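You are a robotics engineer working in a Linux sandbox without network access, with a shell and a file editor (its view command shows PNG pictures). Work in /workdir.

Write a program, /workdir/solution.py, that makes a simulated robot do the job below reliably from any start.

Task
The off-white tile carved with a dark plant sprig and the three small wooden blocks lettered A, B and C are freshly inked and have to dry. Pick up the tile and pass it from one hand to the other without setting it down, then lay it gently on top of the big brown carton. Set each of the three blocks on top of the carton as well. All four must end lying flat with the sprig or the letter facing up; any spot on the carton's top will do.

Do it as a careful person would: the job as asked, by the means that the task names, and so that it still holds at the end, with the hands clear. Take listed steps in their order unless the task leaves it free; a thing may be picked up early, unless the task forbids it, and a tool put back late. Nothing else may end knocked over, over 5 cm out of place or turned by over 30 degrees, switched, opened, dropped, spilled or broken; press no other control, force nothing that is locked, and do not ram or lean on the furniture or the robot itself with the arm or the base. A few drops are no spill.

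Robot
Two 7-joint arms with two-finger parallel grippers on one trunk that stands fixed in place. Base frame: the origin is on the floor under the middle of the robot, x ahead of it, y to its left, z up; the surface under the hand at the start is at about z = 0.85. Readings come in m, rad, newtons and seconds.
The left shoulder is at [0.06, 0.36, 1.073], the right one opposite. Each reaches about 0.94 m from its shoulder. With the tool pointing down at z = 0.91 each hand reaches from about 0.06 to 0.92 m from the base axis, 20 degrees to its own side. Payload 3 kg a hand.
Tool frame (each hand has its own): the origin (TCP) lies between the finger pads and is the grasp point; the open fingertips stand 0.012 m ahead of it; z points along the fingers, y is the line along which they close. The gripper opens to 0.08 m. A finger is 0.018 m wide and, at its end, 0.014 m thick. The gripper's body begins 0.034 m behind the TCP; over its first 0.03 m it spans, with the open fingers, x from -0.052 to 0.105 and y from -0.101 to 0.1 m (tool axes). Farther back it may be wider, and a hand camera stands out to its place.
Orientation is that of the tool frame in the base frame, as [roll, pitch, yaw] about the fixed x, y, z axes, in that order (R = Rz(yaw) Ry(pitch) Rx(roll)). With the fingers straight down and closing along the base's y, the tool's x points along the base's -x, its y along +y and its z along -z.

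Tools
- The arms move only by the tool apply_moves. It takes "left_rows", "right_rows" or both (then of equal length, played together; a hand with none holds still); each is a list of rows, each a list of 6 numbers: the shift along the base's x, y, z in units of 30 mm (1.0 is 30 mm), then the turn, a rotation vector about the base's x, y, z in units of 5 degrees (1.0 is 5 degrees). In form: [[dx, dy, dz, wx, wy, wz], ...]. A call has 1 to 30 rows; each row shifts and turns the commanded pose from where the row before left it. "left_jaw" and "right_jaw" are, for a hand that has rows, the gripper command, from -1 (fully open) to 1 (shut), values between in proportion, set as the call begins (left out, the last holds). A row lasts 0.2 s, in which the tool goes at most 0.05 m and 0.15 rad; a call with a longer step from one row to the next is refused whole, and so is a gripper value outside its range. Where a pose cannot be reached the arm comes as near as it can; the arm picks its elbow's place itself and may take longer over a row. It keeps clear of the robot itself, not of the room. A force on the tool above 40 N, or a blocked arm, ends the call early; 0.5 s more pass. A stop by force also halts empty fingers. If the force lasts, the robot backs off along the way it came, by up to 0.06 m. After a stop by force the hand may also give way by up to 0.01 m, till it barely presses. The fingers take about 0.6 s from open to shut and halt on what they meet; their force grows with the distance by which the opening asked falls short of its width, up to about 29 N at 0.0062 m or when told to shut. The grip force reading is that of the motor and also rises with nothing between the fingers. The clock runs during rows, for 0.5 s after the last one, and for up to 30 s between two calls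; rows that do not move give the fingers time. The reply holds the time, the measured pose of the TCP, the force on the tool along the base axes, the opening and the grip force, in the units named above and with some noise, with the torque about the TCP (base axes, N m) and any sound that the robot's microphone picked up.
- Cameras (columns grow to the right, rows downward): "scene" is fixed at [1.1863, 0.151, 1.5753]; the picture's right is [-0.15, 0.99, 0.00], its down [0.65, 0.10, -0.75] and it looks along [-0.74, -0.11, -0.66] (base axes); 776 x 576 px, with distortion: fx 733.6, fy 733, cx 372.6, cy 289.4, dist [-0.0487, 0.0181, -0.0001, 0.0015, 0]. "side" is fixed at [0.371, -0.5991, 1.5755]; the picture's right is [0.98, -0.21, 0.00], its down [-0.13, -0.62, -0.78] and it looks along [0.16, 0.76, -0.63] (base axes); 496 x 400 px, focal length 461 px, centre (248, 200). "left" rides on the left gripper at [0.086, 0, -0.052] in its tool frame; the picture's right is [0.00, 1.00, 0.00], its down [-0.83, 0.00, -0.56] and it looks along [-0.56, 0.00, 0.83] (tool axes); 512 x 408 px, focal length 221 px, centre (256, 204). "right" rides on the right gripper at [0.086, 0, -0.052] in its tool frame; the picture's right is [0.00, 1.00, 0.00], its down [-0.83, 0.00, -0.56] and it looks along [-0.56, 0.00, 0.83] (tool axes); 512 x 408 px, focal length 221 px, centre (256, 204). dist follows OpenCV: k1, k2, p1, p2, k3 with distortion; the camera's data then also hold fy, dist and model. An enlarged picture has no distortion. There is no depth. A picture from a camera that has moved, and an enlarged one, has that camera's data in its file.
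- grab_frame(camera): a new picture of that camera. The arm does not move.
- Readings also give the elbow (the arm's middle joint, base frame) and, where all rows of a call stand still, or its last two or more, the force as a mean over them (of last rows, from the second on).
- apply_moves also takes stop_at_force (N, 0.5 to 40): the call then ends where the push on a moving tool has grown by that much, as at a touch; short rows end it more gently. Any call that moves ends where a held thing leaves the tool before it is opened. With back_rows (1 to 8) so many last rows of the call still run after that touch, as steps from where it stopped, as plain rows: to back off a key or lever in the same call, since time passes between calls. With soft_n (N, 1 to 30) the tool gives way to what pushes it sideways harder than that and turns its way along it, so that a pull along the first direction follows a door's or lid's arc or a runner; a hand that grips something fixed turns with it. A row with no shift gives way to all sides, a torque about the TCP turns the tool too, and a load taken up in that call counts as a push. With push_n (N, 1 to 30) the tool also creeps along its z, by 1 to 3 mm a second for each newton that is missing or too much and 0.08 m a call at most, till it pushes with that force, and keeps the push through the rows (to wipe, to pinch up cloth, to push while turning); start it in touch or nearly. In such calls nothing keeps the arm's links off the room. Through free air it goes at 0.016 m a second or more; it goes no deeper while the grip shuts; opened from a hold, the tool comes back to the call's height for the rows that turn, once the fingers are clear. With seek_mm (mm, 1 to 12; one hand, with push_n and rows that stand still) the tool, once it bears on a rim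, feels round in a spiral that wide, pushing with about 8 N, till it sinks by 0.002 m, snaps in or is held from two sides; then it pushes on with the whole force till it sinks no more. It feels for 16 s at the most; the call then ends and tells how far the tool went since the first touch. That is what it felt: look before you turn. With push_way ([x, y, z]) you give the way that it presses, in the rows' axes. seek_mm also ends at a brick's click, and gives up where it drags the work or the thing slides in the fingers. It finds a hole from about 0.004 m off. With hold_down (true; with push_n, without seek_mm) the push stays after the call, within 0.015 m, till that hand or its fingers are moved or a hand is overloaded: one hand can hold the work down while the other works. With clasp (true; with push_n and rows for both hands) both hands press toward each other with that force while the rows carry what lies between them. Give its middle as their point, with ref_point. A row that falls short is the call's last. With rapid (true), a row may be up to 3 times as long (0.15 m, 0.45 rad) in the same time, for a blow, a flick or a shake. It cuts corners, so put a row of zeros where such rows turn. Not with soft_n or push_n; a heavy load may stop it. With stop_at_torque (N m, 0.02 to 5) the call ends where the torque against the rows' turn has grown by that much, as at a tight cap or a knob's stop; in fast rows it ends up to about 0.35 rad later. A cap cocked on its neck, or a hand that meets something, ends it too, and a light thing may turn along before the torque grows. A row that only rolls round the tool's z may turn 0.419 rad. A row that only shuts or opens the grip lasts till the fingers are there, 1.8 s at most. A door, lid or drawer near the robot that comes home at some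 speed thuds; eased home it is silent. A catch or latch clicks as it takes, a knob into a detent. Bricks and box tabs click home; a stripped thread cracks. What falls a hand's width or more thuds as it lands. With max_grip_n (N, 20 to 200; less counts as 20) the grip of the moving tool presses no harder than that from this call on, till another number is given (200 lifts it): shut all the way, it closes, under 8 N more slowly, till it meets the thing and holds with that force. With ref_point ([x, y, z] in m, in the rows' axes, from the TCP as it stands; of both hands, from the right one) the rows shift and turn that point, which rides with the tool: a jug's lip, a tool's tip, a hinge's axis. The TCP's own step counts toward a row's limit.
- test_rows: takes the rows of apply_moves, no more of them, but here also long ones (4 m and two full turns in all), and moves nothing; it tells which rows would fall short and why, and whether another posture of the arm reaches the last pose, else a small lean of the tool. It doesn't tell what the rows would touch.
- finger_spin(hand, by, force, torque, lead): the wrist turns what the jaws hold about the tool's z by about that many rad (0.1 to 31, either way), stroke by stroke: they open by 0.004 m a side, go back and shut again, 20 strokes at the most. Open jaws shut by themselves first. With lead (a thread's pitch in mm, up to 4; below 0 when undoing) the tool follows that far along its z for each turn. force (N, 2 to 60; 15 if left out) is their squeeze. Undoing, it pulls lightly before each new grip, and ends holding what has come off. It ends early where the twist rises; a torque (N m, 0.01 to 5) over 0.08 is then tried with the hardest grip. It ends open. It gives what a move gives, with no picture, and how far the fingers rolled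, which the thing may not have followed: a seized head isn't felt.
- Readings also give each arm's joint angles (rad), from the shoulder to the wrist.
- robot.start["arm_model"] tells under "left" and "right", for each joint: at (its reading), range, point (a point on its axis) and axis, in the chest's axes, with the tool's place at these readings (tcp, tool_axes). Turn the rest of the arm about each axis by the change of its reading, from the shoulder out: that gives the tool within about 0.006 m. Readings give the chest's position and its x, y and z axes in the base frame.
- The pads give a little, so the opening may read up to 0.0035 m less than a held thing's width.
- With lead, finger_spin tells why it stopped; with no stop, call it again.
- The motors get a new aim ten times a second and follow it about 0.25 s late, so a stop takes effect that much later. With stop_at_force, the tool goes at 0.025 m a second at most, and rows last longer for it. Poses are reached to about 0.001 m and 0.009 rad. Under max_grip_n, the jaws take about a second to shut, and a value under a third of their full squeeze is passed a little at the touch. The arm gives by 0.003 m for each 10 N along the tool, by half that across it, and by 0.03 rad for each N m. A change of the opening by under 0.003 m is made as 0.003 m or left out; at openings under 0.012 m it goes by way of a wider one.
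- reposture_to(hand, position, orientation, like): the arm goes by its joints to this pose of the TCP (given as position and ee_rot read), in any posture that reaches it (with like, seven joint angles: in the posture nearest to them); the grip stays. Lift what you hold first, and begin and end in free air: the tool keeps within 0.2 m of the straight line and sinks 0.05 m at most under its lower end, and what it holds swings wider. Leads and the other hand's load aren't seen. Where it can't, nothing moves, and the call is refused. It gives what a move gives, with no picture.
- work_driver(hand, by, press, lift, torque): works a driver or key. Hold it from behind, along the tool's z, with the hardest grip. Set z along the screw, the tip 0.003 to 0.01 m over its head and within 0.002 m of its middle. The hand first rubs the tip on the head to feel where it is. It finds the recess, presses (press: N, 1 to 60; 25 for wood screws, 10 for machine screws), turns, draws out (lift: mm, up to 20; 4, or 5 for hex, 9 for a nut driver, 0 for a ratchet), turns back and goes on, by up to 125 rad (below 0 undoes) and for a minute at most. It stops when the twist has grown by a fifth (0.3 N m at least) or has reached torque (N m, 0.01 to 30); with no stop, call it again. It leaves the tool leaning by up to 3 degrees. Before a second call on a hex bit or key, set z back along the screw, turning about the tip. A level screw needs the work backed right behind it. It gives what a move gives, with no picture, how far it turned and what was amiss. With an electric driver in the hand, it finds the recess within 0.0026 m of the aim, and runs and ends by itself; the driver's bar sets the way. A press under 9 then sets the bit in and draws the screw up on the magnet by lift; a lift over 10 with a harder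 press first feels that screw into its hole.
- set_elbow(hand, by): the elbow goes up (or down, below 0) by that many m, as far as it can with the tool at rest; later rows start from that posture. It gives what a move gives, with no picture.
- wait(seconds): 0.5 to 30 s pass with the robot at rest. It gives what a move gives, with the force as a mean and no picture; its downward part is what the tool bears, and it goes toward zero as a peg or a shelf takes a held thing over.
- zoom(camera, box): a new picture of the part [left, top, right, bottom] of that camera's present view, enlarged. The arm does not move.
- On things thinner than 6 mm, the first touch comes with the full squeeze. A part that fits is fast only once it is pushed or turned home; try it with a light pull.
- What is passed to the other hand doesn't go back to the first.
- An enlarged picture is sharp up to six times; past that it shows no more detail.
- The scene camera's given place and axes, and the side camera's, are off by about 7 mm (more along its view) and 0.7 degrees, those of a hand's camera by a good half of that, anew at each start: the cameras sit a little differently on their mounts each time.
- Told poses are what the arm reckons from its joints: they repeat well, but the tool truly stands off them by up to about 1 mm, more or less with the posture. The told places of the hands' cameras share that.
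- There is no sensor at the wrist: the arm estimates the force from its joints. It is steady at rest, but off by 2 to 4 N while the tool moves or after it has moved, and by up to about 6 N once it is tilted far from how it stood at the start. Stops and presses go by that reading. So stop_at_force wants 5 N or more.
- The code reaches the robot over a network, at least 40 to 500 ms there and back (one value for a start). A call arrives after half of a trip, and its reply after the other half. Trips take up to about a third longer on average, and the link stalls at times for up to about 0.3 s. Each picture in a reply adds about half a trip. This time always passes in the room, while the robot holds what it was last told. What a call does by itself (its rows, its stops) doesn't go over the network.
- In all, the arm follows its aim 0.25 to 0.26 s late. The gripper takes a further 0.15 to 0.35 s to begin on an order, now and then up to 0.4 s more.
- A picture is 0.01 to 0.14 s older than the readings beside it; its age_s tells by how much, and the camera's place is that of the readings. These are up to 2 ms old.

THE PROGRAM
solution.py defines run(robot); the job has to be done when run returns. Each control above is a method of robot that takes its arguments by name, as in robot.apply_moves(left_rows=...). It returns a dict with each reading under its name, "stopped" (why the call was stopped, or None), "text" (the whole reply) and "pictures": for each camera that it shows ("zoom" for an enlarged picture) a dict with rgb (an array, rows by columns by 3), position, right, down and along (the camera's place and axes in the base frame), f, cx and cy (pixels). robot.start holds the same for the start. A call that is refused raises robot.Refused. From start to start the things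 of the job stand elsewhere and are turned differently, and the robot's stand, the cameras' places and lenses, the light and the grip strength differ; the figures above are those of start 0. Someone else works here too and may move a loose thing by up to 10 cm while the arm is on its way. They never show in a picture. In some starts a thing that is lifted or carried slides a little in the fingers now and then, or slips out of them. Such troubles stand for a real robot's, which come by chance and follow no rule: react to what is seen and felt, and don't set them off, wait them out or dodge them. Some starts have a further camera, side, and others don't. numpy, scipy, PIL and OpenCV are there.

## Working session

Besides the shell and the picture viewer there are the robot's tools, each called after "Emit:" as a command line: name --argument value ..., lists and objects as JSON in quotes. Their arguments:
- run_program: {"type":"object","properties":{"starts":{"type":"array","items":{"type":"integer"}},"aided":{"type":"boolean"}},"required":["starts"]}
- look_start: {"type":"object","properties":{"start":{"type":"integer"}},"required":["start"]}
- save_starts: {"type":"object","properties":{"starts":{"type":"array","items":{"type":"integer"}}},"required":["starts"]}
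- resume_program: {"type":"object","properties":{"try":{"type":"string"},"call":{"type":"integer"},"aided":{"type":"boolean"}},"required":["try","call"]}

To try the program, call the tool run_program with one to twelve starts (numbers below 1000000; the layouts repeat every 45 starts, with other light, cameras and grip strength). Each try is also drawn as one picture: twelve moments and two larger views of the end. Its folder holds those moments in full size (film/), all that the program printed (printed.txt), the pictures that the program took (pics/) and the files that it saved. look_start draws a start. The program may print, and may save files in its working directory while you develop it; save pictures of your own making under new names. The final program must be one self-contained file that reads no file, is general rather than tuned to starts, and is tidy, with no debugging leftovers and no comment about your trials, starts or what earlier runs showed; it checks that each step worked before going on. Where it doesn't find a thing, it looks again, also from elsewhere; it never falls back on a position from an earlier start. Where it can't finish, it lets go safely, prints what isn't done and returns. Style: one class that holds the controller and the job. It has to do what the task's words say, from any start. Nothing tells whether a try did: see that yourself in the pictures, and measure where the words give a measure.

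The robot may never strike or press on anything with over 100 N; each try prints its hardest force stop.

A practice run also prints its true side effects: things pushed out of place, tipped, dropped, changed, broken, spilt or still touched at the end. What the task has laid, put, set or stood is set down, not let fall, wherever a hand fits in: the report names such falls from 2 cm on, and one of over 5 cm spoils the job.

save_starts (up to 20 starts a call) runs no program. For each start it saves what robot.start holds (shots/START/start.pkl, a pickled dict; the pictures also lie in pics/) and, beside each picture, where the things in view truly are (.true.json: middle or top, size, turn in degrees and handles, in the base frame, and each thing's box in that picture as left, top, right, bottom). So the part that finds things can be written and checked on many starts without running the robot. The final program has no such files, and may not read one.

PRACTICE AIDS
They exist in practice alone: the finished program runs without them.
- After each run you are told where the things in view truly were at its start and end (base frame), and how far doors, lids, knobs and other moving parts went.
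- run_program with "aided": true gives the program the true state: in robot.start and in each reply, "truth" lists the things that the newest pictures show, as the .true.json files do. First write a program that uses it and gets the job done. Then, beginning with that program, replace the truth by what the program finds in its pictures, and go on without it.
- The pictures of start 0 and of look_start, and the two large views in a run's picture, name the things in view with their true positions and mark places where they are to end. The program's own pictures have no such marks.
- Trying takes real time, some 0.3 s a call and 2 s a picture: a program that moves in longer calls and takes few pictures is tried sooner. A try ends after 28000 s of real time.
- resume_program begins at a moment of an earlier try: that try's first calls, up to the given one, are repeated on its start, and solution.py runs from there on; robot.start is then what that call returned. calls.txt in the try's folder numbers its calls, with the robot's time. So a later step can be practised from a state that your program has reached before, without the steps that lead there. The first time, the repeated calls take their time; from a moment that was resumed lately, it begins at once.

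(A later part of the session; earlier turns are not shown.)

```bash
cd /workdir; ls; ls dev runs; wc -l dev/job.py; sed -n 1,420p dev/job.py
```

```text
dev
pics
runs
shots
solution.py
start0
dev:
common.py
core.py
exp.py
job.py
kin.py
m0.png
m1.png
m2.png
m3.png
mock.py
mount.pkl
o.png
o2.png
sheet.py
t1.py
t10.py
t11.py
t12.py
t2.py
t3.py
t4.py
t5.py
t6.py
t7.py
t8.py
t9.py
v1.py
v2.py
v3.py
vision.py

runs:
004_start0
005_start0
006_start0
006_start51
006_start62
006_start64
006_start66
006_start70
006_start72
006_start74
006_start75
006_start78
1090 dev/job.py
"""Pass the inked tile from hand to hand, then set it and three type blocks on the carton.

The tile is wider than the jaws open, so the left hand slides it partly over the table's edge,
where the right hand can pinch its blank end. The left hand takes it by the other end, lays it on
the carton's rim and pushes it in. The blocks are gripped by their sides.

Poses are 4 x 4 matrices in the base frame, mostly in batches. Angles are in degrees.
"""
from collections import namedtuple

import cv2
import numpy as np
from numpy.linalg import inv, norm
from scipy.optimize import minimize
from scipy.spatial.distance import cdist
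from scipy.spatial.transform import Rotation

Box = namedtuple("Box", "pose size")
View = namedtuple("View", "rgb pose focal centre")
Plan = namedtuple("Plan", "cost choice route steps joints")

OTHER = {"left": "right", "right": "left"}
BLOCKS = ("A", "B", "C")
ITEMS = ("tile", *BLOCKS)
SIZES = {"table": np.array([0.66, 0.6, 0.85]), "carton": np.array([0.24, 0.28, 0.2]),
         "book": np.array([0.15, 0.21, 0.018]), "tile": np.array([0.09, 0.12, 0.012]),
         **dict.fromkeys(BLOCKS, np.array([0.034, 0.05, 0.023]))}
TABLE_TOP = SIZES["table"][2]
CARTON_TOP = TABLE_TOP + SIZES["carton"][2]

# The prints as pen strokes, in mm from the middle of the face: width, then x, y of each point.
PRINTS = {
    "tile": [(1, -32.5, -43.4, 32.5, -43.4, 32.5, 43.4, -32.5, 43.4, -32.5, -43.4),
             (2, 1, -39, 1, -25), (14, 1.3, -20, 0, -8), (4, -1, -5, -1.3, 31),
             (4, -3, -8, -15.5, 19), (4, 3, -8, 19, 19)],
    "A": [(6, -0.6, 11, -8, -10.5), (2.6, 2.4, 12.5, 11.9, -12.3), (2.2, -3, -3.6, 8, -3.6),
          (1.8, -13.3, -12.5, -3, -12.5), (1.8, 7.3, -12.5, 13.8, -12.5)],
    "B": [(6.8, 7.2, 11.3, 7.2, -10.8), (2, 13.3, 13.7, -4, 13.7), (2, 13.3, -13.1, -5, -13.1),
          (2, 4, 1.1, -5, 1.1), (6.6, -6.3, 10.5, -7.6, 8, -6.3, 5.3),
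          (6.8, -8, -2.6, -9.9, -6, -8, -9.8)],
    "C": [(6.6, 7.6, 8, 9.9, 2.5, 9.9, -2.5, 7.6, -7.6),
          (2.2, -10.1, 7, -10.1, 11.7, -2, 13.1, 4, 12.3, 8, 9),
          (2.2, -10.3, -6, -9.8, -11.3, -2, -12.6, 4, -11.8, 8, -8.5)],
}
LIKENESS = {"tile": 0.76, **dict.fromkeys(BLOCKS, 0.86)}

# Tool orientations: fingers down, and fingers ahead with one jaw above the other.
DOWN = np.diag([-1.0, 1, -1, 1])
LEVEL = np.array([[0.0, 0, 1, 0], [-1, 0, 0, 0], [0, -1, 0, 0], [0, 0, 0, 1]])
LENS = (0.086, 0, -0.052)
# Where the lens goes for an overview (x, y, z, yaw, tilt); the last place is the hand's rest.
LOOKOUTS = {"right": [(0.50, -0.24, 1.42, 0, 10), (0.36, -0.34, 1.42, 15, 0)],
            "left": [(0.55, 0.17, 1.27, 0, 25), (0.40, 0.21, 1.30, 0, 20), (0.28, 0.38, 1.40, 0, 10)]}

# The hand and one shut finger as balls in the tool frame: x, y, z, radius.
PALM = np.array([(0, y, z, 0.03) for y in (-0.074, -0.037, 0, 0.037, 0.074) for z in (-0.062, -0.08)]
                + [(-0.03, 0, -0.058, 0.026), (0.082, 0, -0.057, 0.028), (0.045, 0, -0.075, 0.02),
                   (0, 0, -0.12, 0.048), (-0.045, 0, -0.125, 0.04), (0, 0, -0.17, 0.048),
                   (0, 0, -0.235, 0.052)])
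FINGER = np.array([(-0.003, 0.007, 0.004, 0.008), (0.003, 0.007, 0.004, 0.008),
                   (0, 0.011, -0.011, 0.011), (0, 0.014, -0.028, 0.013)])
PINCH_OPENING = 0.044
HOVER = 0.08


# ---------------------------------------------------------------- geometry

def frame(x=0, y=0, z=0, yaw=0, pitch=0):
    """Poses from shifts and angles; the arguments broadcast."""
    x, y, z, yaw, pitch = np.broadcast_arrays(x, y, z, yaw, pitch)
    turns = Rotation.from_euler("ZY", np.c_[yaw.ravel(), pitch.ravel()], degrees=True)
    poses = np.tile(np.eye(4), x.shape + (1, 1))
    poses[..., :3, :3] = turns.as_matrix().reshape(x.shape + (3, 3))
    poses[..., :3, 3] = np.stack([x, y, z], -1)
    return poses


def choices(*values):
    """Every combination of the values, as one flat array for each argument."""
    return [grid.ravel() for grid in np.meshgrid(*values, indexing="ij")]


def sequence(*poses):
    """Batches of poses joined into a batch of paths."""
    return np.stack(np.broadcast_arrays(*poses), -3)


def place(poses):
    return poses[..., :3, 3]


def heading(poses):
    return np.degrees(np.arctan2(poses[..., 1, 0], poses[..., 0, 0]))


def apply(poses, points):
    return np.asarray(points) @ poses[..., :3, :3].swapaxes(-1, -2) + place(poses)[..., None, :]


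def turn_between(start, goal):
    turns = goal[..., :3, :3] @ start[..., :3, :3].swapaxes(-1, -2)
    return Rotation.from_matrix(turns.reshape(-1, 3, 3)).as_rotvec().reshape(turns.shape[:-1])


def span(start, goal, lever=0.3):
    """The length of a move, in which a turn counts as the arc of a lever."""
    return np.maximum(norm(place(goal) - place(start), axis=-1),
                      lever * norm(turn_between(start, goal), axis=-1))


def between(start, goal, count):
    """Evenly spaced poses on the way from one batch of poses to another, ending at the goal."""
    turn = turn_between(start, goal)
    for share in np.arange(1, count + 1) / count:
        poses = start + share * (goal - start)
        poses[:, :3, :3] = Rotation.from_rotvec(share * turn).as_matrix() @ start[:, :3, :3]
        yield poses


def top(box):
    return box.pose @ frame(z=box.size[2] / 2)


def gap(points, box, axes=3):
    """Distance of points from a box, negative inside it; with two axes, as seen from above."""
    beyond = (np.abs((points - place(box.pose)) @ box.pose[:3, :3]) - box.size / 2)[..., :axes]
    return norm(np.maximum(beyond, 0), axis=-1) + np.minimum(beyond.max(-1), 0)


def rim(size, spacing, inset=0.0):
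    """Frames along the edges of a box's top, in the box's frame, with x pointing inward."""
    sides = []
    for side in range(4):
        depth, half = size[side % 2] / 2, size[1 - side % 2] / 2 - inset
        along = np.linspace(-half, half, round(2 * half / spacing) + 1)
        sides.append(frame(yaw=90 * side) @ frame(-depth, along, size[2] / 2))
    return np.concatenate(sides)


def footprint_gaps(poses, size, boxes):
    """How far a thing at each of the poses is from each of the boxes, as seen from above."""
    points = apply(poses, np.vstack([place(rim(size, 0.025)), np.zeros(3)]))
    return np.stack([gap(points, box, 2).min(-1) for box in boxes], -1)


def spots_on(box, spacing, inset):
    """A grid of x and y on a box's top, in the box's frame."""
    return choices(*(np.linspace(-half, half, round(2 * half / spacing) + 1)
                     for half in box.size[:2] / 2 - inset))


def pinches(tiles, skews):
    """Level tool poses at both ends of each tile, aimed at its middle."""
    end, skew = choices((90, -90), skews)
    reach = SIZES["tile"][1] / 2 / np.cos(np.radians(skew)) - 0.009
    return tiles[..., None, :, :] @ frame(yaw=end + skew) @ frame(-reach) @ LEVEL


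def with_lens_at(x, y, z, yaw, tilt):
    return frame(x, y, z, yaw, tilt) @ DOWN @ inv(frame(*LENS))


# ---------------------------------------------------------------- arm model

def chain(model, joints):
    """Tool poses, and a point on each joint's axis with that axis, for a batch of joint angles."""
    turns = ((joints - model["at"])[..., None] * model["axis"]).reshape(-1, 3)
    turns = Rotation.from_rotvec(turns).as_matrix().reshape(-1, 7, 3, 3)
    turn, shift, points, axes = np.tile(np.eye(3), (len(joints), 1, 1)), 0, [], []
    for i, (point, axis) in enumerate(zip(model["point"], model["axis"])):
        points.append(turn @ point + shift)
        axes.append(turn @ axis)
        turn = turn @ turns[:, i]
        shift = points[-1] - turn @ point
    tool = np.tile(np.eye(4), (len(joints), 1, 1))
    tool[:, :3, :3], tool[:, :3, 3] = turn @ model["tool_axes"].T, turn @ model["tcp"] + shift
    return tool, np.stack(points, 1), np.stack(axes, 1)


def solve(model, joints, goals):
    """The least change of the joints that brings the tool to goals close by."""
    for _ in range(4):
        tool, points, axes = chain(model, joints)
        twist = np.cross(tool[:, :3, :3], goals[:, :3, :3], axis=1).sum(2) / 2
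        error = np.c_[place(goals) - place(tool), 0.3 * twist]
        effect = np.concatenate([np.cross(axes, place(tool)[:, None] - points), 0.3 * axes], 2)
        pull = np.linalg.solve(effect.swapaxes(1, 2) @ effect + 1e-4 * np.eye(6), error[..., None])
        joints = np.clip(joints + (effect @ pull)[..., 0], *model["range"].T)
    return joints, norm(error, axis=1)


def outstretch(model, tools):
    """The way from the shoulder to the wrist."""
    return apply(tools, [[0, 0, -0.21]])[..., 0, :] - model["point"][1]


def aloft(model, tools):
    """The tool poses raised above the carton's top, and drawn in as far as that height demands."""
    height = CARTON_TOP + 0.08 + 0.05 * np.abs(tools[:, 2, 1])
    tools = frame(z=np.maximum(height - place(tools)[:, 2], 0)) @ tools
    arm = outstretch(model, tools)
    allowed = np.sqrt(np.maximum(0.74 ** 2 - arm[:, 2] ** 2, 0.1))
    return frame(*arm[:, :2].T * np.minimum(allowed / norm(arm[:, :2], axis=1) - 1, 0)) @ tools


def arm_balls(model, joints, opening):
    """Centres and radii of balls that cover the arm, the hand and the fingers."""
    tool, points, axes = chain(model, joints)
    shoulder, elbow, wrist = points[:, 1], points[:, 3], points[:, 4]
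    fore = axes[:, 4] * np.sign(((wrist - elbow) * axes[:, 4]).sum(1))[:, None]
    arm = [(shoulder + 0.75 * (points[:, 2] - shoulder), 0.065), (elbow + 0.055 * axes[:, 3], 0.065),
           (elbow - 0.055 * axes[:, 3], 0.065), (wrist - 0.31 * fore, 0.062),
           (wrist - 0.23 * fore, 0.06), (wrist - 0.15 * fore + 0.05 * axes[:, 5], 0.05),
           (wrist - 0.075 * fore + 0.08 * axes[:, 5], 0.045), (wrist + 0.07 * axes[:, 5], 0.06),
           (wrist, 0.058)]
    finger = FINGER[:, :3] + np.reshape(opening, (-1, 1, 1)) * [0, 0.5, 0]
    centres = [np.stack([centre for centre, _ in arm], 1), apply(tool, PALM[:, :3]),
               apply(tool, finger), apply(tool, finger * [1, -1, 1])]
    return np.concatenate(centres, 1), np.r_[[r for _, r in arm], PALM[:, 3], FINGER[:, 3], FINGER[:, 3]]


# ---------------------------------------------------------------- vision

def pixels(view, points):
    local = (points - place(view.pose)) @ view.pose[:3, :3]
    return view.focal * local[..., :2] / np.maximum(local[..., 2:], 1e-3) + view.centre


def sample(view, points):
    """The colours of a grid of points; NaN where the view doesn't show them."""
    at = pixels(view, points).astype(np.float32)
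    return cv2.remap(view.rgb, at[..., 0], at[..., 1], cv2.INTER_LINEAR, borderValue=(np.nan,) * 3)


def lattice(middle, reach, step):
    """A level square grid of points, with x along its columns and y along its rows."""
    ticks = np.arange(-round(reach / step), round(reach / step) + 1) * step
    x, y = np.meshgrid(ticks, ticks)
    return middle + np.stack([x, y, 0 * x], -1)


def colour(rgb):
    return np.log(rgb + 12)


def warmth(rgb):
    return colour(rgb[..., :1]) - colour(rgb[..., 2:])


def redness(rgb):
    return colour(rgb[..., :1]) - colour(rgb[..., 1:2])


def polish(misfit, box, stride):
    """The box, shifted and turned a little to where it fits best, and its misfit there."""
    def moved(by):
        return Box(box.pose @ frame(by[0], by[1], yaw=np.degrees(2 * by[2] / box.size[0])), box.size)

    options = dict(initial_simplex=np.eye(4, 3, -1) * stride, xatol=1e-4, fatol=1e-3)
    best = minimize(lambda by: misfit(moved(by)), np.zeros(3), method="Nelder-Mead", options=options)
    return moved(best.x), best.fun


def find_mount(view, tool, opening):
    """How far a hand's camera sits off its told place, from the seams of the finger pads."""
    run = np.linspace(0.002, 0.013, 8)[:, None]
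    seam = np.vstack([run * [0, 0, 1], run * [-1, 0, 0]]) + [0.008, 0.01 + opening / 2, -0.0047]
    to_white = np.repeat([[0, 0.0007, 0], [0, 0, -0.001]], len(run), 0)
    points = np.vstack([(seam + way * to_white) * [1, side, 1] for way in (1, -1) for side in (1, -1)])
    offset = np.zeros(3)
    for step in (0.001, 0.0002):
        trials = offset + np.stack(choices(*[np.arange(-14, 15) * step] * 3), 1)
        white, pad = np.split(colour(sample(view, apply(tool, points - trials[:, None])))[..., 2], 2, 1)
        offset = trials[np.nanargmax(np.tanh(white - pad).mean(1))]
    return offset


def drawing(name, step, blur):
    """The face of an item as a square picture, 1 where it is blank and 0 where it is inked."""
    side, fine = 2 * round(SIZES[name][1] / 2 / step) + 1, 9
    scale = fine * 0.001 / step
    canvas = np.ones((side * fine, side * fine), np.float32)
    for width, *stroke in PRINTS[name]:
        points = np.rint(np.reshape(stroke, (-1, 2)) * scale + side * fine // 2).astype(np.int32)
        cv2.polylines(canvas, [points], False, 0, max(1, round(width * scale) - 1))
    canvas = cv2.resize(canvas, (side, side), interpolation=cv2.INTER_AREA)
    return cv2.GaussianBlur(canvas, (0, 0), blur / step)


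def fit_print(view, name, guess):
    """The item close to a guess, and how like its print the view is there."""
    width = guess.size[0]
    pixel = norm(place(guess.pose) - place(view.pose)) / view.focal
    face = drawing(name, width / 36, max(0.8 * pixel, 0.012 * width))
    grid = lattice(0, len(face) // 2 * width / 36, width / 36)
    inside = np.all(np.abs(grid[..., :2]) < guess.size[:2] / 2 - max(0.002, 1.2 * pixel), -1)
    points = grid[inside] + [0, 0, guess.size[2] / 2]
    wanted = (face[inside] - face[inside].mean()) / face[inside].std()

    def misfit(box):
        shade = sample(view, apply(box.pose, points)[None])[0, :, :2].sum(1)
        seen = np.isfinite(shade)
        if seen.mean() < 0.8:
            return 0.0
        shade = shade[seen] - shade[seen].mean()
        return -np.mean(shade * wanted[seen]) / np.sqrt(shade.var() + 20)

    box, unlikeness = polish(misfit, guess, width / 20)
    return box, -unlikeness


def find_print(view, name, middle, reach):
    """The item whose print faces up around middle and at its height, and the likeness."""
    size = SIZES[name]
    step = 0.004 if name == "tile" else 0.002
    grid = lattice(middle, reach + size[1] / 2, step)
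    shade = sample(view, grid)[..., :2].sum(-1)
    if np.isnan(shade).all():
        return None, 0.0
    shade = np.nan_to_num(shade - np.nanmedian(shade))
    face = drawing(name, step, 0.7 * step)
    half = len(face) // 2
    disc = (norm(lattice(0, half, 1), axis=2) <= size[0] / 2 / step - 0.3).astype(np.float32)
    variance = cv2.filter2D(shade ** 2, -1, disc) - cv2.filter2D(shade, -1, disc) ** 2 / disc.sum()
    yaws, matches = np.arange(0.0, 360, 12), []
    for yaw in yaws:
        kernel = cv2.warpAffine(face, cv2.getRotationMatrix2D((half, half), -yaw, 1), face.shape)
        kernel = (kernel - kernel[disc > 0].mean()) * disc
        matches.append(cv2.filter2D(shade, -1, kernel / norm(kernel)))
    score = np.max(matches, 0) / np.sqrt(np.maximum(variance, 0) + 60 * disc.sum())
    found = []
    for _ in range(3):
        row, column = np.unravel_index(score.argmax(), score.shape)
        yaw = yaws[np.argmax([match[row, column] for match in matches])]
        guess = Box(frame(*grid[row, column], yaw) @ frame(z=-size[2] / 2), size)
        found.append(fit_print(view, name, guess))
        cv2.circle(score, (int(column), int(row)), len(face) // 3, -1, -1)
    return max(found, key=lambda pair: pair[1])


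def unprinted(view):
    """The view without its thin dark marks, which would pass for edges."""
    rgb = cv2.morphologyEx(np.nan_to_num(view.rgb), cv2.MORPH_CLOSE, np.ones((9, 9)))
    return view._replace(rgb=rgb + 0 * view.rgb)


def find_box(views, size, middle, reach, step, feature, bears=()):
    """The box whose top, around middle and at its height, fits the views' edges, and how well.

    The points that it bears have to lie over it.
    """
    views = [unprinted(view) for view in views]
    radius = np.hypot(*size[:2]) / 2
    grid = lattice(middle, reach + radius, step)
    fine = lattice(middle, len(grid) * 3 // 2 * step / 3, step / 3)
    slopes = []
    for view in views:
        image = feature(cv2.resize(sample(view, fine), grid.shape[:2], interpolation=cv2.INTER_AREA))
        image = cv2.GaussianBlur(image, (0, 0), 0.7).reshape(*grid.shape[:2], -1)
        slopes.append(np.nan_to_num(np.gradient(image, axis=(1, 0))))
    along_x, along_y = np.swapaxes(slopes, 0, 1)
    xx, xy, yy = (np.mean(pair, -1) for pair in (along_x ** 2, along_x * along_y, along_y ** 2))
    # Each cell's edge as a complex number: its size saturates at 1, its angle is twice the normal's.
    edges = ((xx - yy + 2j * xy) / (xx + yy + 0.03 ** 2)).mean(0)
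    cells = lattice(0, radius + step, step)
    fit, box = -np.inf, None
    for yaw in np.arange(-90, 90, np.degrees(step / radius / 1.2)):
        axes = frame(yaw=yaw)[:3, :2]
        u, v = np.moveaxis(np.abs(cells @ axes) - size[:2] / 2, -1, 0)
        kernel = (1 - np.abs(u) / step).clip(0) * (v < 0) - (1 - np.abs(v) / step).clip(0) * (u < 0)
        aligned = np.real(edges * np.exp(-2j * np.radians(yaw))).astype(np.float32)
        score = cv2.filter2D(aligned, -1, kernel / np.abs(kernel).sum(), borderType=cv2.BORDER_CONSTANT)
        score *= np.all(np.abs(grid - middle) <= reach, -1)
        for point in bears:
            score *= np.all(np.abs((point - grid) @ axes) < size[:2] / 2, -1)
        peak = np.unravel_index(score.argmax(), score.shape)
        if score[peak] > fit:
            fit, box = score[peak], Box(frame(*grid[peak], yaw) @ frame(z=-size[2] / 2), size)
    astride = apply(rim(size, step, step), [[0.002, 0, 0], [-0.002, 0, 0]])

    def misfit(trial):
        shades = np.array([feature(sample(view, apply(trial.pose, astride))) for view in views])
        return -np.nan_to_num(np.sqrt(norm(shades[:, :, 0] - shades[:, :, 1], axis=-1))).mean()

    return polish(misfit, box, step / 2)[0], fit


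def find_sheets(views, table, tile):
    """The pale sheets of paper that lie on the table."""
    grid = lattice(place(top(table)), 0.45, 0.005)
    warm = np.array([warmth(sample(view, grid))[..., 0] for view in views])
    bare = (gap(grid, table, 2) < -0.01) & (gap(grid, tile, 2) > 0.012)
    pale = ((warm < 0.5 * np.nanmedian(warm[:, bare])).sum(0) >= 2) & bare
    pale = cv2.morphologyEx(pale.astype(np.uint8), cv2.MORPH_OPEN, np.ones((7, 7)))
    sheets = []
    for outline in cv2.findContours(pale, cv2.RETR_EXTERNAL, cv2.CHAIN_APPROX_SIMPLE)[0]:
        middle, size, yaw = cv2.minAreaRect(grid[outline[:, 0, 1], outline[:, 0, 0], :2].astype(np.float32))
        sheets.append(Box(frame(*middle, TABLE_TOP, yaw), np.array([*size, 0]) + 0.005))
    return sheets


# ---------------------------------------------------------------- controller and job

class Job:
    """Works step by step from what it knows; a step that goes wrong raises RuntimeError."""

    def __init__(self, robot):
        self.robot = robot
        self.readings = robot.start
        self.models, self.aims, self.mounts, self.resting = {}, {}, {}, {}
        for hand in OTHER:
            model = {key: np.array(value, float) for key, value in robot.start["arm_model"][hand].items()}
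            model["axis"] /= norm(model["axis"], axis=1, keepdims=True)
            for key in ("point", "tcp"):
                model[key] += robot.start["chest position"]
            self.models[hand], self.aims[hand], self.resting[hand] = model, self.tool(hand), self.joints(hand)
            self.mounts[hand] = np.zeros(3)
            view = self.view(hand, robot.start["pictures"][hand])
            self.mounts[hand] = find_mount(view, self.tool(hand), self.opening(hand))
        self.trunk = [Box(frame(-0.025, 0, 0.37), np.array([0.37, 0.98, 0.74])),
```

```bash
cd /workdir; sed -n 420,780p dev/job.py
```

```text
        self.trunk = [Box(frame(-0.025, 0, 0.37), np.array([0.37, 0.98, 0.74])),
                      Box(frame(-0.17, 0, 1.2), np.array([0.08, 0.08, 1.0])),
                      *(Box(frame(0.06, y, 0.93), np.array([0.15, 0.15, 0.4])) for y in (-0.36, 0.36))]
        self.keep_out = Box(frame(0.8, 0, CARTON_TOP / 2), np.array([1.1, 1.4, CARTON_TOP]))
        self.things = {}
        self.sheets = []
        self.loads = {}     # hand: the held item's name and its pose in the tool frame
        self.missed = {}    # item: where it was expected when a last look didn't show it
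        self.passed = False

    # ------------------------------------------------------------ moving

    def tool(self, hand):
        pose = frame(*self.readings[f"{hand}_position"])
        pose[:3, :3] = Rotation.from_euler("xyz", self.readings[f"{hand}_ee_rot"]).as_matrix()
        return pose

    def joints(self, hand):
        return np.array(self.readings[f"{hand}_joint angles"], float)

    def opening(self, hand):
        return self.readings[f"{hand}_grip_width"]

    def command(self, hand, rows, opening=None, **options):
        """Play rows, keep track of the held item, and tell why the rows ended early, if they did."""
        if opening is not None:
            options[f"{hand}_jaw"] = float(np.clip(1 - opening / 0.04, -1, 1))
        for first in range(0, len(rows), 30):
            self.readings = self.robot.apply_moves(**{f"{hand}_rows": rows[first:first + 30]}, **options)
            if self.readings["stopped"]:
                break
        if self.readings["stopped"] or span(self.aims[hand], self.tool(hand), 0.12) > 0.002:
            self.aims[hand] = self.tool(hand)
        if hand in self.loads:
            name, hold = self.loads[hand]
            self.things[name] = Box(self.aims[hand] @ hold, SIZES[name])
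            if self.opening(hand) < 0.005:
                del self.loads[hand]
                raise RuntimeError(f"{name} slipped out of the {hand} hand")
        return self.readings["stopped"]

    def follow(self, hand, poses, pace, **options):
        """Go through poses in straight lines, at most pace metres a row, pausing at each."""
        rows = []
        for goal in poses:
            start, self.aims[hand] = self.aims[hand], goal
            count = int(np.ceil(span(start, goal) / pace - 0.01))
            if count:
                step = np.r_[(place(goal) - place(start)) / 0.03, np.degrees(turn_between(start, goal)) / 5]
                rows += [(step / count).tolist()] * count + [[0] * 6]
        return self.command(hand, rows or [[0] * 6], **options)

    def move(self, hand, poses, pace=None, **options):
        """Go through poses and make sure that the hand arrives."""
        pace = pace or (0.025 if hand in self.loads else 0.04)
        stopped = self.follow(hand, poses, pace, **options)
        if not stopped and 0.002 < span(self.aims[hand], poses[-1]) < 0.03:
            stopped = self.follow(hand, poses[-1:], pace, **options)
        if stopped or span(self.tool(hand), poses[-1]) > 0.01:
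            raise RuntimeError(f"the {hand} hand didn't arrive: {stopped or 'out of reach'}")

    def feel(self, hand, goal):
        """Go to a pose between things, ready to stop at any touch."""
        self.move(hand, [goal], 0.005, stop_at_force=10)

    def touch_down(self, hand, goal, early):
        """Lower the hand until it bears on something at the goal, or at most early metres above it."""
        self.move(hand, [frame(z=early + 0.004) @ goal], 0.01)
        for _ in range(2):
            stopped = self.follow(hand, [frame(z=-0.008) @ goal], 0.002, stop_at_force=6)
            if stopped and place(self.tool(hand))[2] < place(goal)[2] + early:
                return
        raise RuntimeError(f"the {hand} hand didn't touch down where expected")

    def grip(self, hand, name, width):
        self.command(hand, [[0] * 6], opening=0)
        if abs(self.opening(hand) - width) > 0.005:
            self.command(hand, [[0] * 6], opening=max(width, self.opening(hand)) + 0.02)
            raise RuntimeError(f"the {hand} hand didn't get hold of {name}")
        self.loads[hand] = name, inv(self.aims[hand]) @ self.things[name].pose

    def release(self, hand, opening):
        del self.loads[hand]
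        self.command(hand, [[0] * 6], opening=opening)

    def back_off(self, hand):
        """Leave whatever the hand may be touching."""
        way = (0, 0, 0.05) if hand in self.loads else -0.05 * self.tool(hand)[:3, 2]
        self.follow(hand, [frame(*way) @ self.aims[hand]], 0.015)

    def rest(self, hand):
        home = with_lens_at(*LOOKOUTS[hand][-1])
        if span(self.aims[hand], home) > 0.005:
            self.travel(hand, home[None])
        self.resting[hand] = self.joints(hand)

    def travel(self, hand, goals, extra=0.0):
        """Take an empty hand, opened, to the best of some poses in free air."""
        plan = self.plan(hand, goals[:, None], 0.08, extra)
        self.move(hand, plan.route, opening=0.08)

    # ------------------------------------------------------------ planning

    def rate(self, hand, paths, opening, legs, touch=None, room=0.001, joints=None, ahead=False):
        """The cost of following each path, infinite if it can't be done, and the last joint angles.

        The first legs lead through free air. In the rest the hand keeps only room from things, and
        doesn't mind the thing named touch. Planning ahead, the other arm is taken to rest.
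        """
        model, other = self.models[hand], OTHER[hand]
        load, hold = self.loads.get(hand, (None, None))
        cargo = apply(hold @ frame(z=-SIZES[load][2]), place(rim(SIZES[load], 0.05))) if load else np.zeros((0, 3))
        names, boxes = zip(*[pair for pair in self.things.items() if pair[0] != load],
                           *(("fixed", box) for box in (*self.trunk, self.keep_out)))
        posture = self.resting[other] if ahead else self.joints(other)
        rival, rival_radii = arm_balls(self.models[other], posture[None], self.opening(other))

        def clearances(angles, tools, width):
            centres, radii = arm_balls(model, angles, width)
            centres = np.concatenate([centres, apply(tools, cargo)], 1)
            gaps = [gap(centres, box) for box in boxes]
            gaps.append((cdist(centres.reshape(-1, 3), rival[0]) - rival_radii).min(1).reshape(len(tools), -1) - (0.03 if ahead else 0.015))
            return np.stack(gaps, -1) - np.pad(radii, (0, len(cargo)))[:, None]

        joints = np.tile(self.joints(hand) if joints is None else joints, (len(paths), 1))
        opening = np.broadcast_to(opening, len(paths))
        paths = np.concatenate([chain(model, joints)[0][:, None], paths], 1)
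        at_start = clearances(joints[:1], paths[:1, 0], opening[:1])[0]
        minded = np.ones(at_start.shape, bool)
        limit = np.minimum(0.012, at_start - 0.003)
        cost = np.zeros(len(paths))
        for leg in range(paths.shape[1] - 1):
            alive = np.flatnonzero(np.isfinite(cost))
            if not len(alive):
                break
            if leg == legs:
                limit = room
                minded[len(minded) - len(cargo):] = False
                minded[:, np.flatnonzero(np.array(names) == touch)] = False
            start, goal, angles = paths[alive, leg], paths[alive, leg + 1], joints[alive]
            least, slack, fine = np.inf, np.inf, True
            for tools in between(start, goal, int(span(start, goal).max() / 0.04) + 1):
                before = angles
                angles, error = solve(model, angles, tools)
                fine &= (error < 0.002) & (np.abs(angles - before).max(1) < 0.8)
                to_ends = np.abs(angles[..., None] - model["range"]).min((1, 2))
                slack = np.minimum(slack, np.minimum(to_ends, angles[:, 3] - 0.47))
                least = np.minimum(least, np.where(minded, clearances(angles, tools, opening[alive]), np.inf))
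            fine &= (slack > (0.08 if ahead else 0.04)) & (least > limit).all((1, 2))
            price = (0.15 * norm(angles - joints[alive], axis=1) + 0.8 * np.exp(-slack.clip(0) / 0.15)
                     + 0.2 * np.exp(-least.clip(0) / 0.008).sum((1, 2)))
            cost[alive] += np.where(fine, price, np.inf)
            joints[alive] = angles
        return cost, joints

    def options(self, hand, steps, opening, extra=0.0, **terms):
        """A plan for each sequence of steps, by the best route through free air to its first pose."""
        extra, opening = np.broadcast_to(extra, len(steps)), np.broadcast_to(opening, len(steps))
        model, joints = self.models[hand], terms.get("joints", self.joints(hand))
        here, halfway = chain(model, np.stack([joints, (joints + self.resting[hand]) / 2]))[0][:, None]
        there, home = steps[:, 0], with_lens_at(*LOOKOUTS[hand][-1])
        up, over = aloft(model, here), aloft(model, there)
        routes = [sequence(there), sequence(up, there), sequence(up, over, there), sequence(up, halfway, home, over, there)]
        plans = [Plan(np.inf, i, None, steps[i], None) for i in range(len(steps))]
        in_reach = norm(outstretch(model, steps), axis=-1).max(1) < 0.82
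        for route in routes:
            best = np.array([plan.cost for plan in plans])
            worth = np.flatnonzero(in_reach & np.isfinite(extra) & (best > extra + 1.5))
            if len(worth):
                paths = np.concatenate([route, steps[:, 1:]], 1)[worth]
                costs, ends = self.rate(hand, paths, opening[worth], route.shape[1], **terms)
                for i, cost, end in zip(worth, costs + extra[worth], ends):
                    if cost < best[i]:
                        plans[i] = Plan(cost, i, route[i], steps[i], end)
        return plans

    def plan(self, hand, steps, opening, extra=0.0, **terms):
        best = min(self.options(hand, steps, opening, extra, **terms), key=lambda plan: plan.cost)
        if np.isinf(best.cost):
            raise RuntimeError(f"no safe way for the {hand} hand")
        return best

    def clutter(self, support, but):
        """Everything that lies on the table or on the carton, but for the named things."""
        names = [name for name in ITEMS if self.lies_on(name, support)]
        if support == "table":
            names += [name for name in ("carton", "book") if name in self.things]
        boxes = [self.things[name] for name in names if name not in but]
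        return boxes + self.sheets * (support == "table") + [self.keep_out]

    def lies_on(self, name, support, inset=0.0):
        if name not in self.things or any(name == load for load, _ in self.loads.values()):
            return False
        box, under = self.things[name], self.things[support]
        height = place(box.pose)[2] - place(top(under))[2]
        return 0 < height < 0.05 and gap(place(box.pose), under, 2) < -inset

    def margin(self, name):
        """How far the whole of an item lies inside the edges of the carton's top."""
        corners = apply(self.things[name].pose, place(rim(SIZES[name], 0.03)))
        return -gap(corners, self.things["carton"], 2).max()

    # ------------------------------------------------------------ looking

    def view(self, hand, picture):
        pose = frame(*(picture["position"] + self.tool(hand)[:3, :3] @ self.mounts[hand]))
        pose[:3, :3] = np.transpose([picture[axis] for axis in ("right", "down", "along")])
        return View(picture["rgb"].astype(np.float32), pose, picture["f"], np.array([picture["cx"], picture["cy"]]))

    def snap(self, hand):
        """A view from a hand's camera, with the hand itself blanked out."""
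        view = self.view(hand, self.robot.grab_frame(camera=hand)["pictures"][hand])
        half = self.opening(hand) / 2
        finger = [(x, half + y, z) for x in (-0.011, 0.011)
                  for y, z in ((-0.002, 0.013), (0.016, 0.013), (-0.002, -0.01), (0.005, -0.045), (0.03, -0.045))]
        parts = [np.multiply(finger, (1, side, 1)) for side in (1, -1)]
        parts.append([(x, y, -0.033) for x in (-0.05, 0.02) for y in (-0.1, 0.1)])
        for part in parts:
            outline = cv2.convexHull(np.rint(pixels(view, apply(self.tool(hand), part))).astype(np.int32))
            cv2.fillConvexPoly(view.rgb, outline, (np.nan,) * 3)
        return view

    def look_at(self, hand, point, distance, shun=()):
        """A view of a point from as nearly above it as can be, away from the shunned lens places."""
        yaw, tilt, slant = choices(np.arange(-150, 181, 30), (0, 20), (0, 15, 30, 45))
        lens = place(frame(*point, yaw, -slant) @ frame(z=distance))
        sight = point + np.linspace(0.15, 1, 12)[:, None, None] * (lens - point)
        hidden = gap(sight, self.things["carton"]).min(0) < 0.015
        extra = np.where(hidden | (np.abs(tilt + slant - 25) > 26), np.inf, 0.012 * slant + 0.02 * np.maximum(20 - tilt - slant, 0) + 0.003 * np.abs(yaw))
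        for earlier in shun:
            extra = extra + 3 * np.exp(-norm(lens - earlier, axis=1) / 0.08)
        self.travel(hand, with_lens_at(*lens.T, yaw, tilt), extra)
        return self.snap(hand)

    def notice(self, view, names):
        """Bring the named items up to date from a view, and tell which of them it shows."""
        seen = []
        for name in names:
            old = self.things[name]
            box, likeness = fit_print(view, name, old)
            if likeness < LIKENESS[name]:
                box, likeness = find_print(view, name, place(top(old)), 0.12)
            if likeness < LIKENESS[name]:
                continue
            seen.append(name)
            if norm(place(view.pose) - place(box.pose)) < 0.36 or span(old.pose, box.pose, 0.06) > 0.008:
                self.things[name] = Box(frame(*place(box.pose), heading(box.pose)), box.size)
            for hand, (load, _) in self.loads.items():
                if load == name:
                    self.loads[hand] = name, inv(self.aims[hand]) @ self.things[name].pose
        return seen

    def locate(self, hand, name):
        """Take a close look at an item, from one place after another until it shows."""
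        tried = []
        for distance in (0.24, 0.3, 0.3):
            view = self.look_at(hand, place(top(self.things[name])), distance, tried)
            if self.notice(view, [name]):
                return
            tried.append(place(view.pose))
        raise RuntimeError(f"{name} isn't where it should be")

    def check_carton(self, view):
        """Make sure that a view shows the carton where it was, and refine its place."""
        middle = place(top(self.things["carton"]))
        (box, fit), (_, rival) = (find_box([view], SIZES["carton"], middle, reach, 0.006, colour)
                                  for reach in (0.01, 0.12))
        if fit < max(0.25, rival - 0.12):
            raise RuntimeError("the carton isn't where it was")
        self.things["carton"] = box
        return view

    def look_at_carton(self, hand):
        return self.check_carton(self.look_at(hand, place(top(self.things["carton"])), 0.36))

    def search(self, views, names):
        """Look for items all over the table and the carton, and tell which aren't to be seen."""
        missing = []
        for name in names:
            best = LIKENESS[name]
            self.things.pop(name, None)
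            for view in views:
                for support in (self.things["table"], self.things["carton"]):
                    if best < LIKENESS[name] + 0.07:
                        middle = place(top(support)) + [0, 0, SIZES[name][2]]
                        box, likeness = find_print(view, name, middle, norm(support.size[:2]) / 2)
                        if likeness > best and gap(place(box.pose), support, 2) < 0.005:
                            best, self.things[name] = likeness, box
            if name not in self.things:
                missing.append(name)
        return missing

    def survey(self):
        """Find the furniture and the items afresh."""
        views = {hand: [] for hand in OTHER}
        for hand, lookouts in LOOKOUTS.items():
            self.rest(OTHER[hand])
            for lookout in lookouts:
                self.travel(hand, with_lens_at(*lookout)[None])
                views[hand].append(self.snap(hand))
            self.rest(hand)
        every = views["left"] + views["right"]
        carton, fit = find_box(views["right"], SIZES["carton"], np.array([0.72, -0.15, CARTON_TOP]), 0.3, 0.006, colour)
        if fit < 0.25:
            raise RuntimeError("the carton isn't to be seen")
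        self.things["carton"] = carton
        middle = np.array([0.65, 0, TABLE_TOP])
        book, fit = find_box(every, SIZES["book"], middle + [0, 0, SIZES["book"][2]], 0.35, 0.008, redness)
        if fit > 0.3:
            self.things["book"] = book
        bears = [place(self.things[name].pose) for name in ("carton", "book") if name in self.things]
        table = self.things["table"] = find_box(every, SIZES["table"], middle, 0.15, 0.01, warmth, bears)[0]
        self.keep_out = Box(table.pose @ frame(0, table.size[1] / 2 + 0.35, 0.5), np.array([0.66, 0.2, 2.0]))
        missing = self.search(every, ITEMS)
        for x, y in zip(*spots_on(table, 0.3, 0.15)):
            point = place(top(table) @ frame(x, y))
            if missing and gap(point, self.things["carton"], 2) > 0.03:
                hand = "left" if point[1] > -0.05 else "right"
                missing = self.search([self.look_at(hand, point, 0.33)], missing)
                self.rest(hand)
        if missing:
            missing = self.search([self.look_at_carton("right")], missing)
        if "tile" not in missing:
            self.sheets = find_sheets(every, table, self.things["tile"])

    def approach(self, hand, name, route, steps, opening, watcher):
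        """Go up to an item, look at it once more, and fit the steps to it; None if it has moved."""
        planned = self.things[name].pose
        self.move(hand, route, opening=opening)
        near = [other for other in ITEMS if other != name and self.lies_on(other, "table")]
        if name not in self.notice(self.snap(watcher), [name, *near]):
            before, self.missed[name] = self.missed.get(name), planned
            if before is None or span(before, planned, 0.06) > 0.012:
                raise RuntimeError(f"{name} doesn't show where it was")
        if span(planned, self.things[name].pose, 0.06) > 0.01:
            print(f"{name} has moved")
            return None
        return self.things[name].pose @ inv(planned) @ steps

    # ------------------------------------------------------------ the tile

    def pinch_options(self, tiles):
        """For each pose of the tile on the table, the right hand's best plan to pinch it."""
        skews = np.array([-20, -10, 0, 10, 20])
        grips = pinches(tiles, skews)
        ready = grips @ frame(z=-0.045)
        steps = sequence(frame(z=0.15) @ ready, ready, grips, frame(z=0.15) @ grips)
        tips = gap(apply(grips, [[-0.009, 0, 0.012], [0.009, 0, 0.012]]), self.things["table"], 2).min(-1)
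        extra = np.where(tips > 0.006, 0.015 * np.abs(np.tile(skews, 2)), np.inf)
        plans = self.options("right", steps.reshape(-1, 4, 4, 4), PINCH_OPENING, extra.ravel(),
                             touch="tile", room=0.004, ahead=True)
        return [min(plans[i:i + 2 * len(skews)], key=lambda plan: plan.cost)
                for i in range(0, len(plans), 2 * len(skews))]

    def slide_tracks(self):
        """Ways over the table (start, via, end) that leave the tile ready to be pinched, and costs."""
        table, tile = self.things["table"], self.things["tile"]
        edges = table.pose @ rim(table.size, 0.025, 0.06)
        edges = edges[norm(place(edges) - place(tile.pose), axis=1) < 0.5]
        edges = edges[(place(edges) * edges[:, :3, 0])[:, :2].sum(1) > 0]
        ends = (edges[:, None] @ frame(0.024, 0, tile.size[2] / 2, np.array([90, 105]))).reshape(-1, 4, 4)
```

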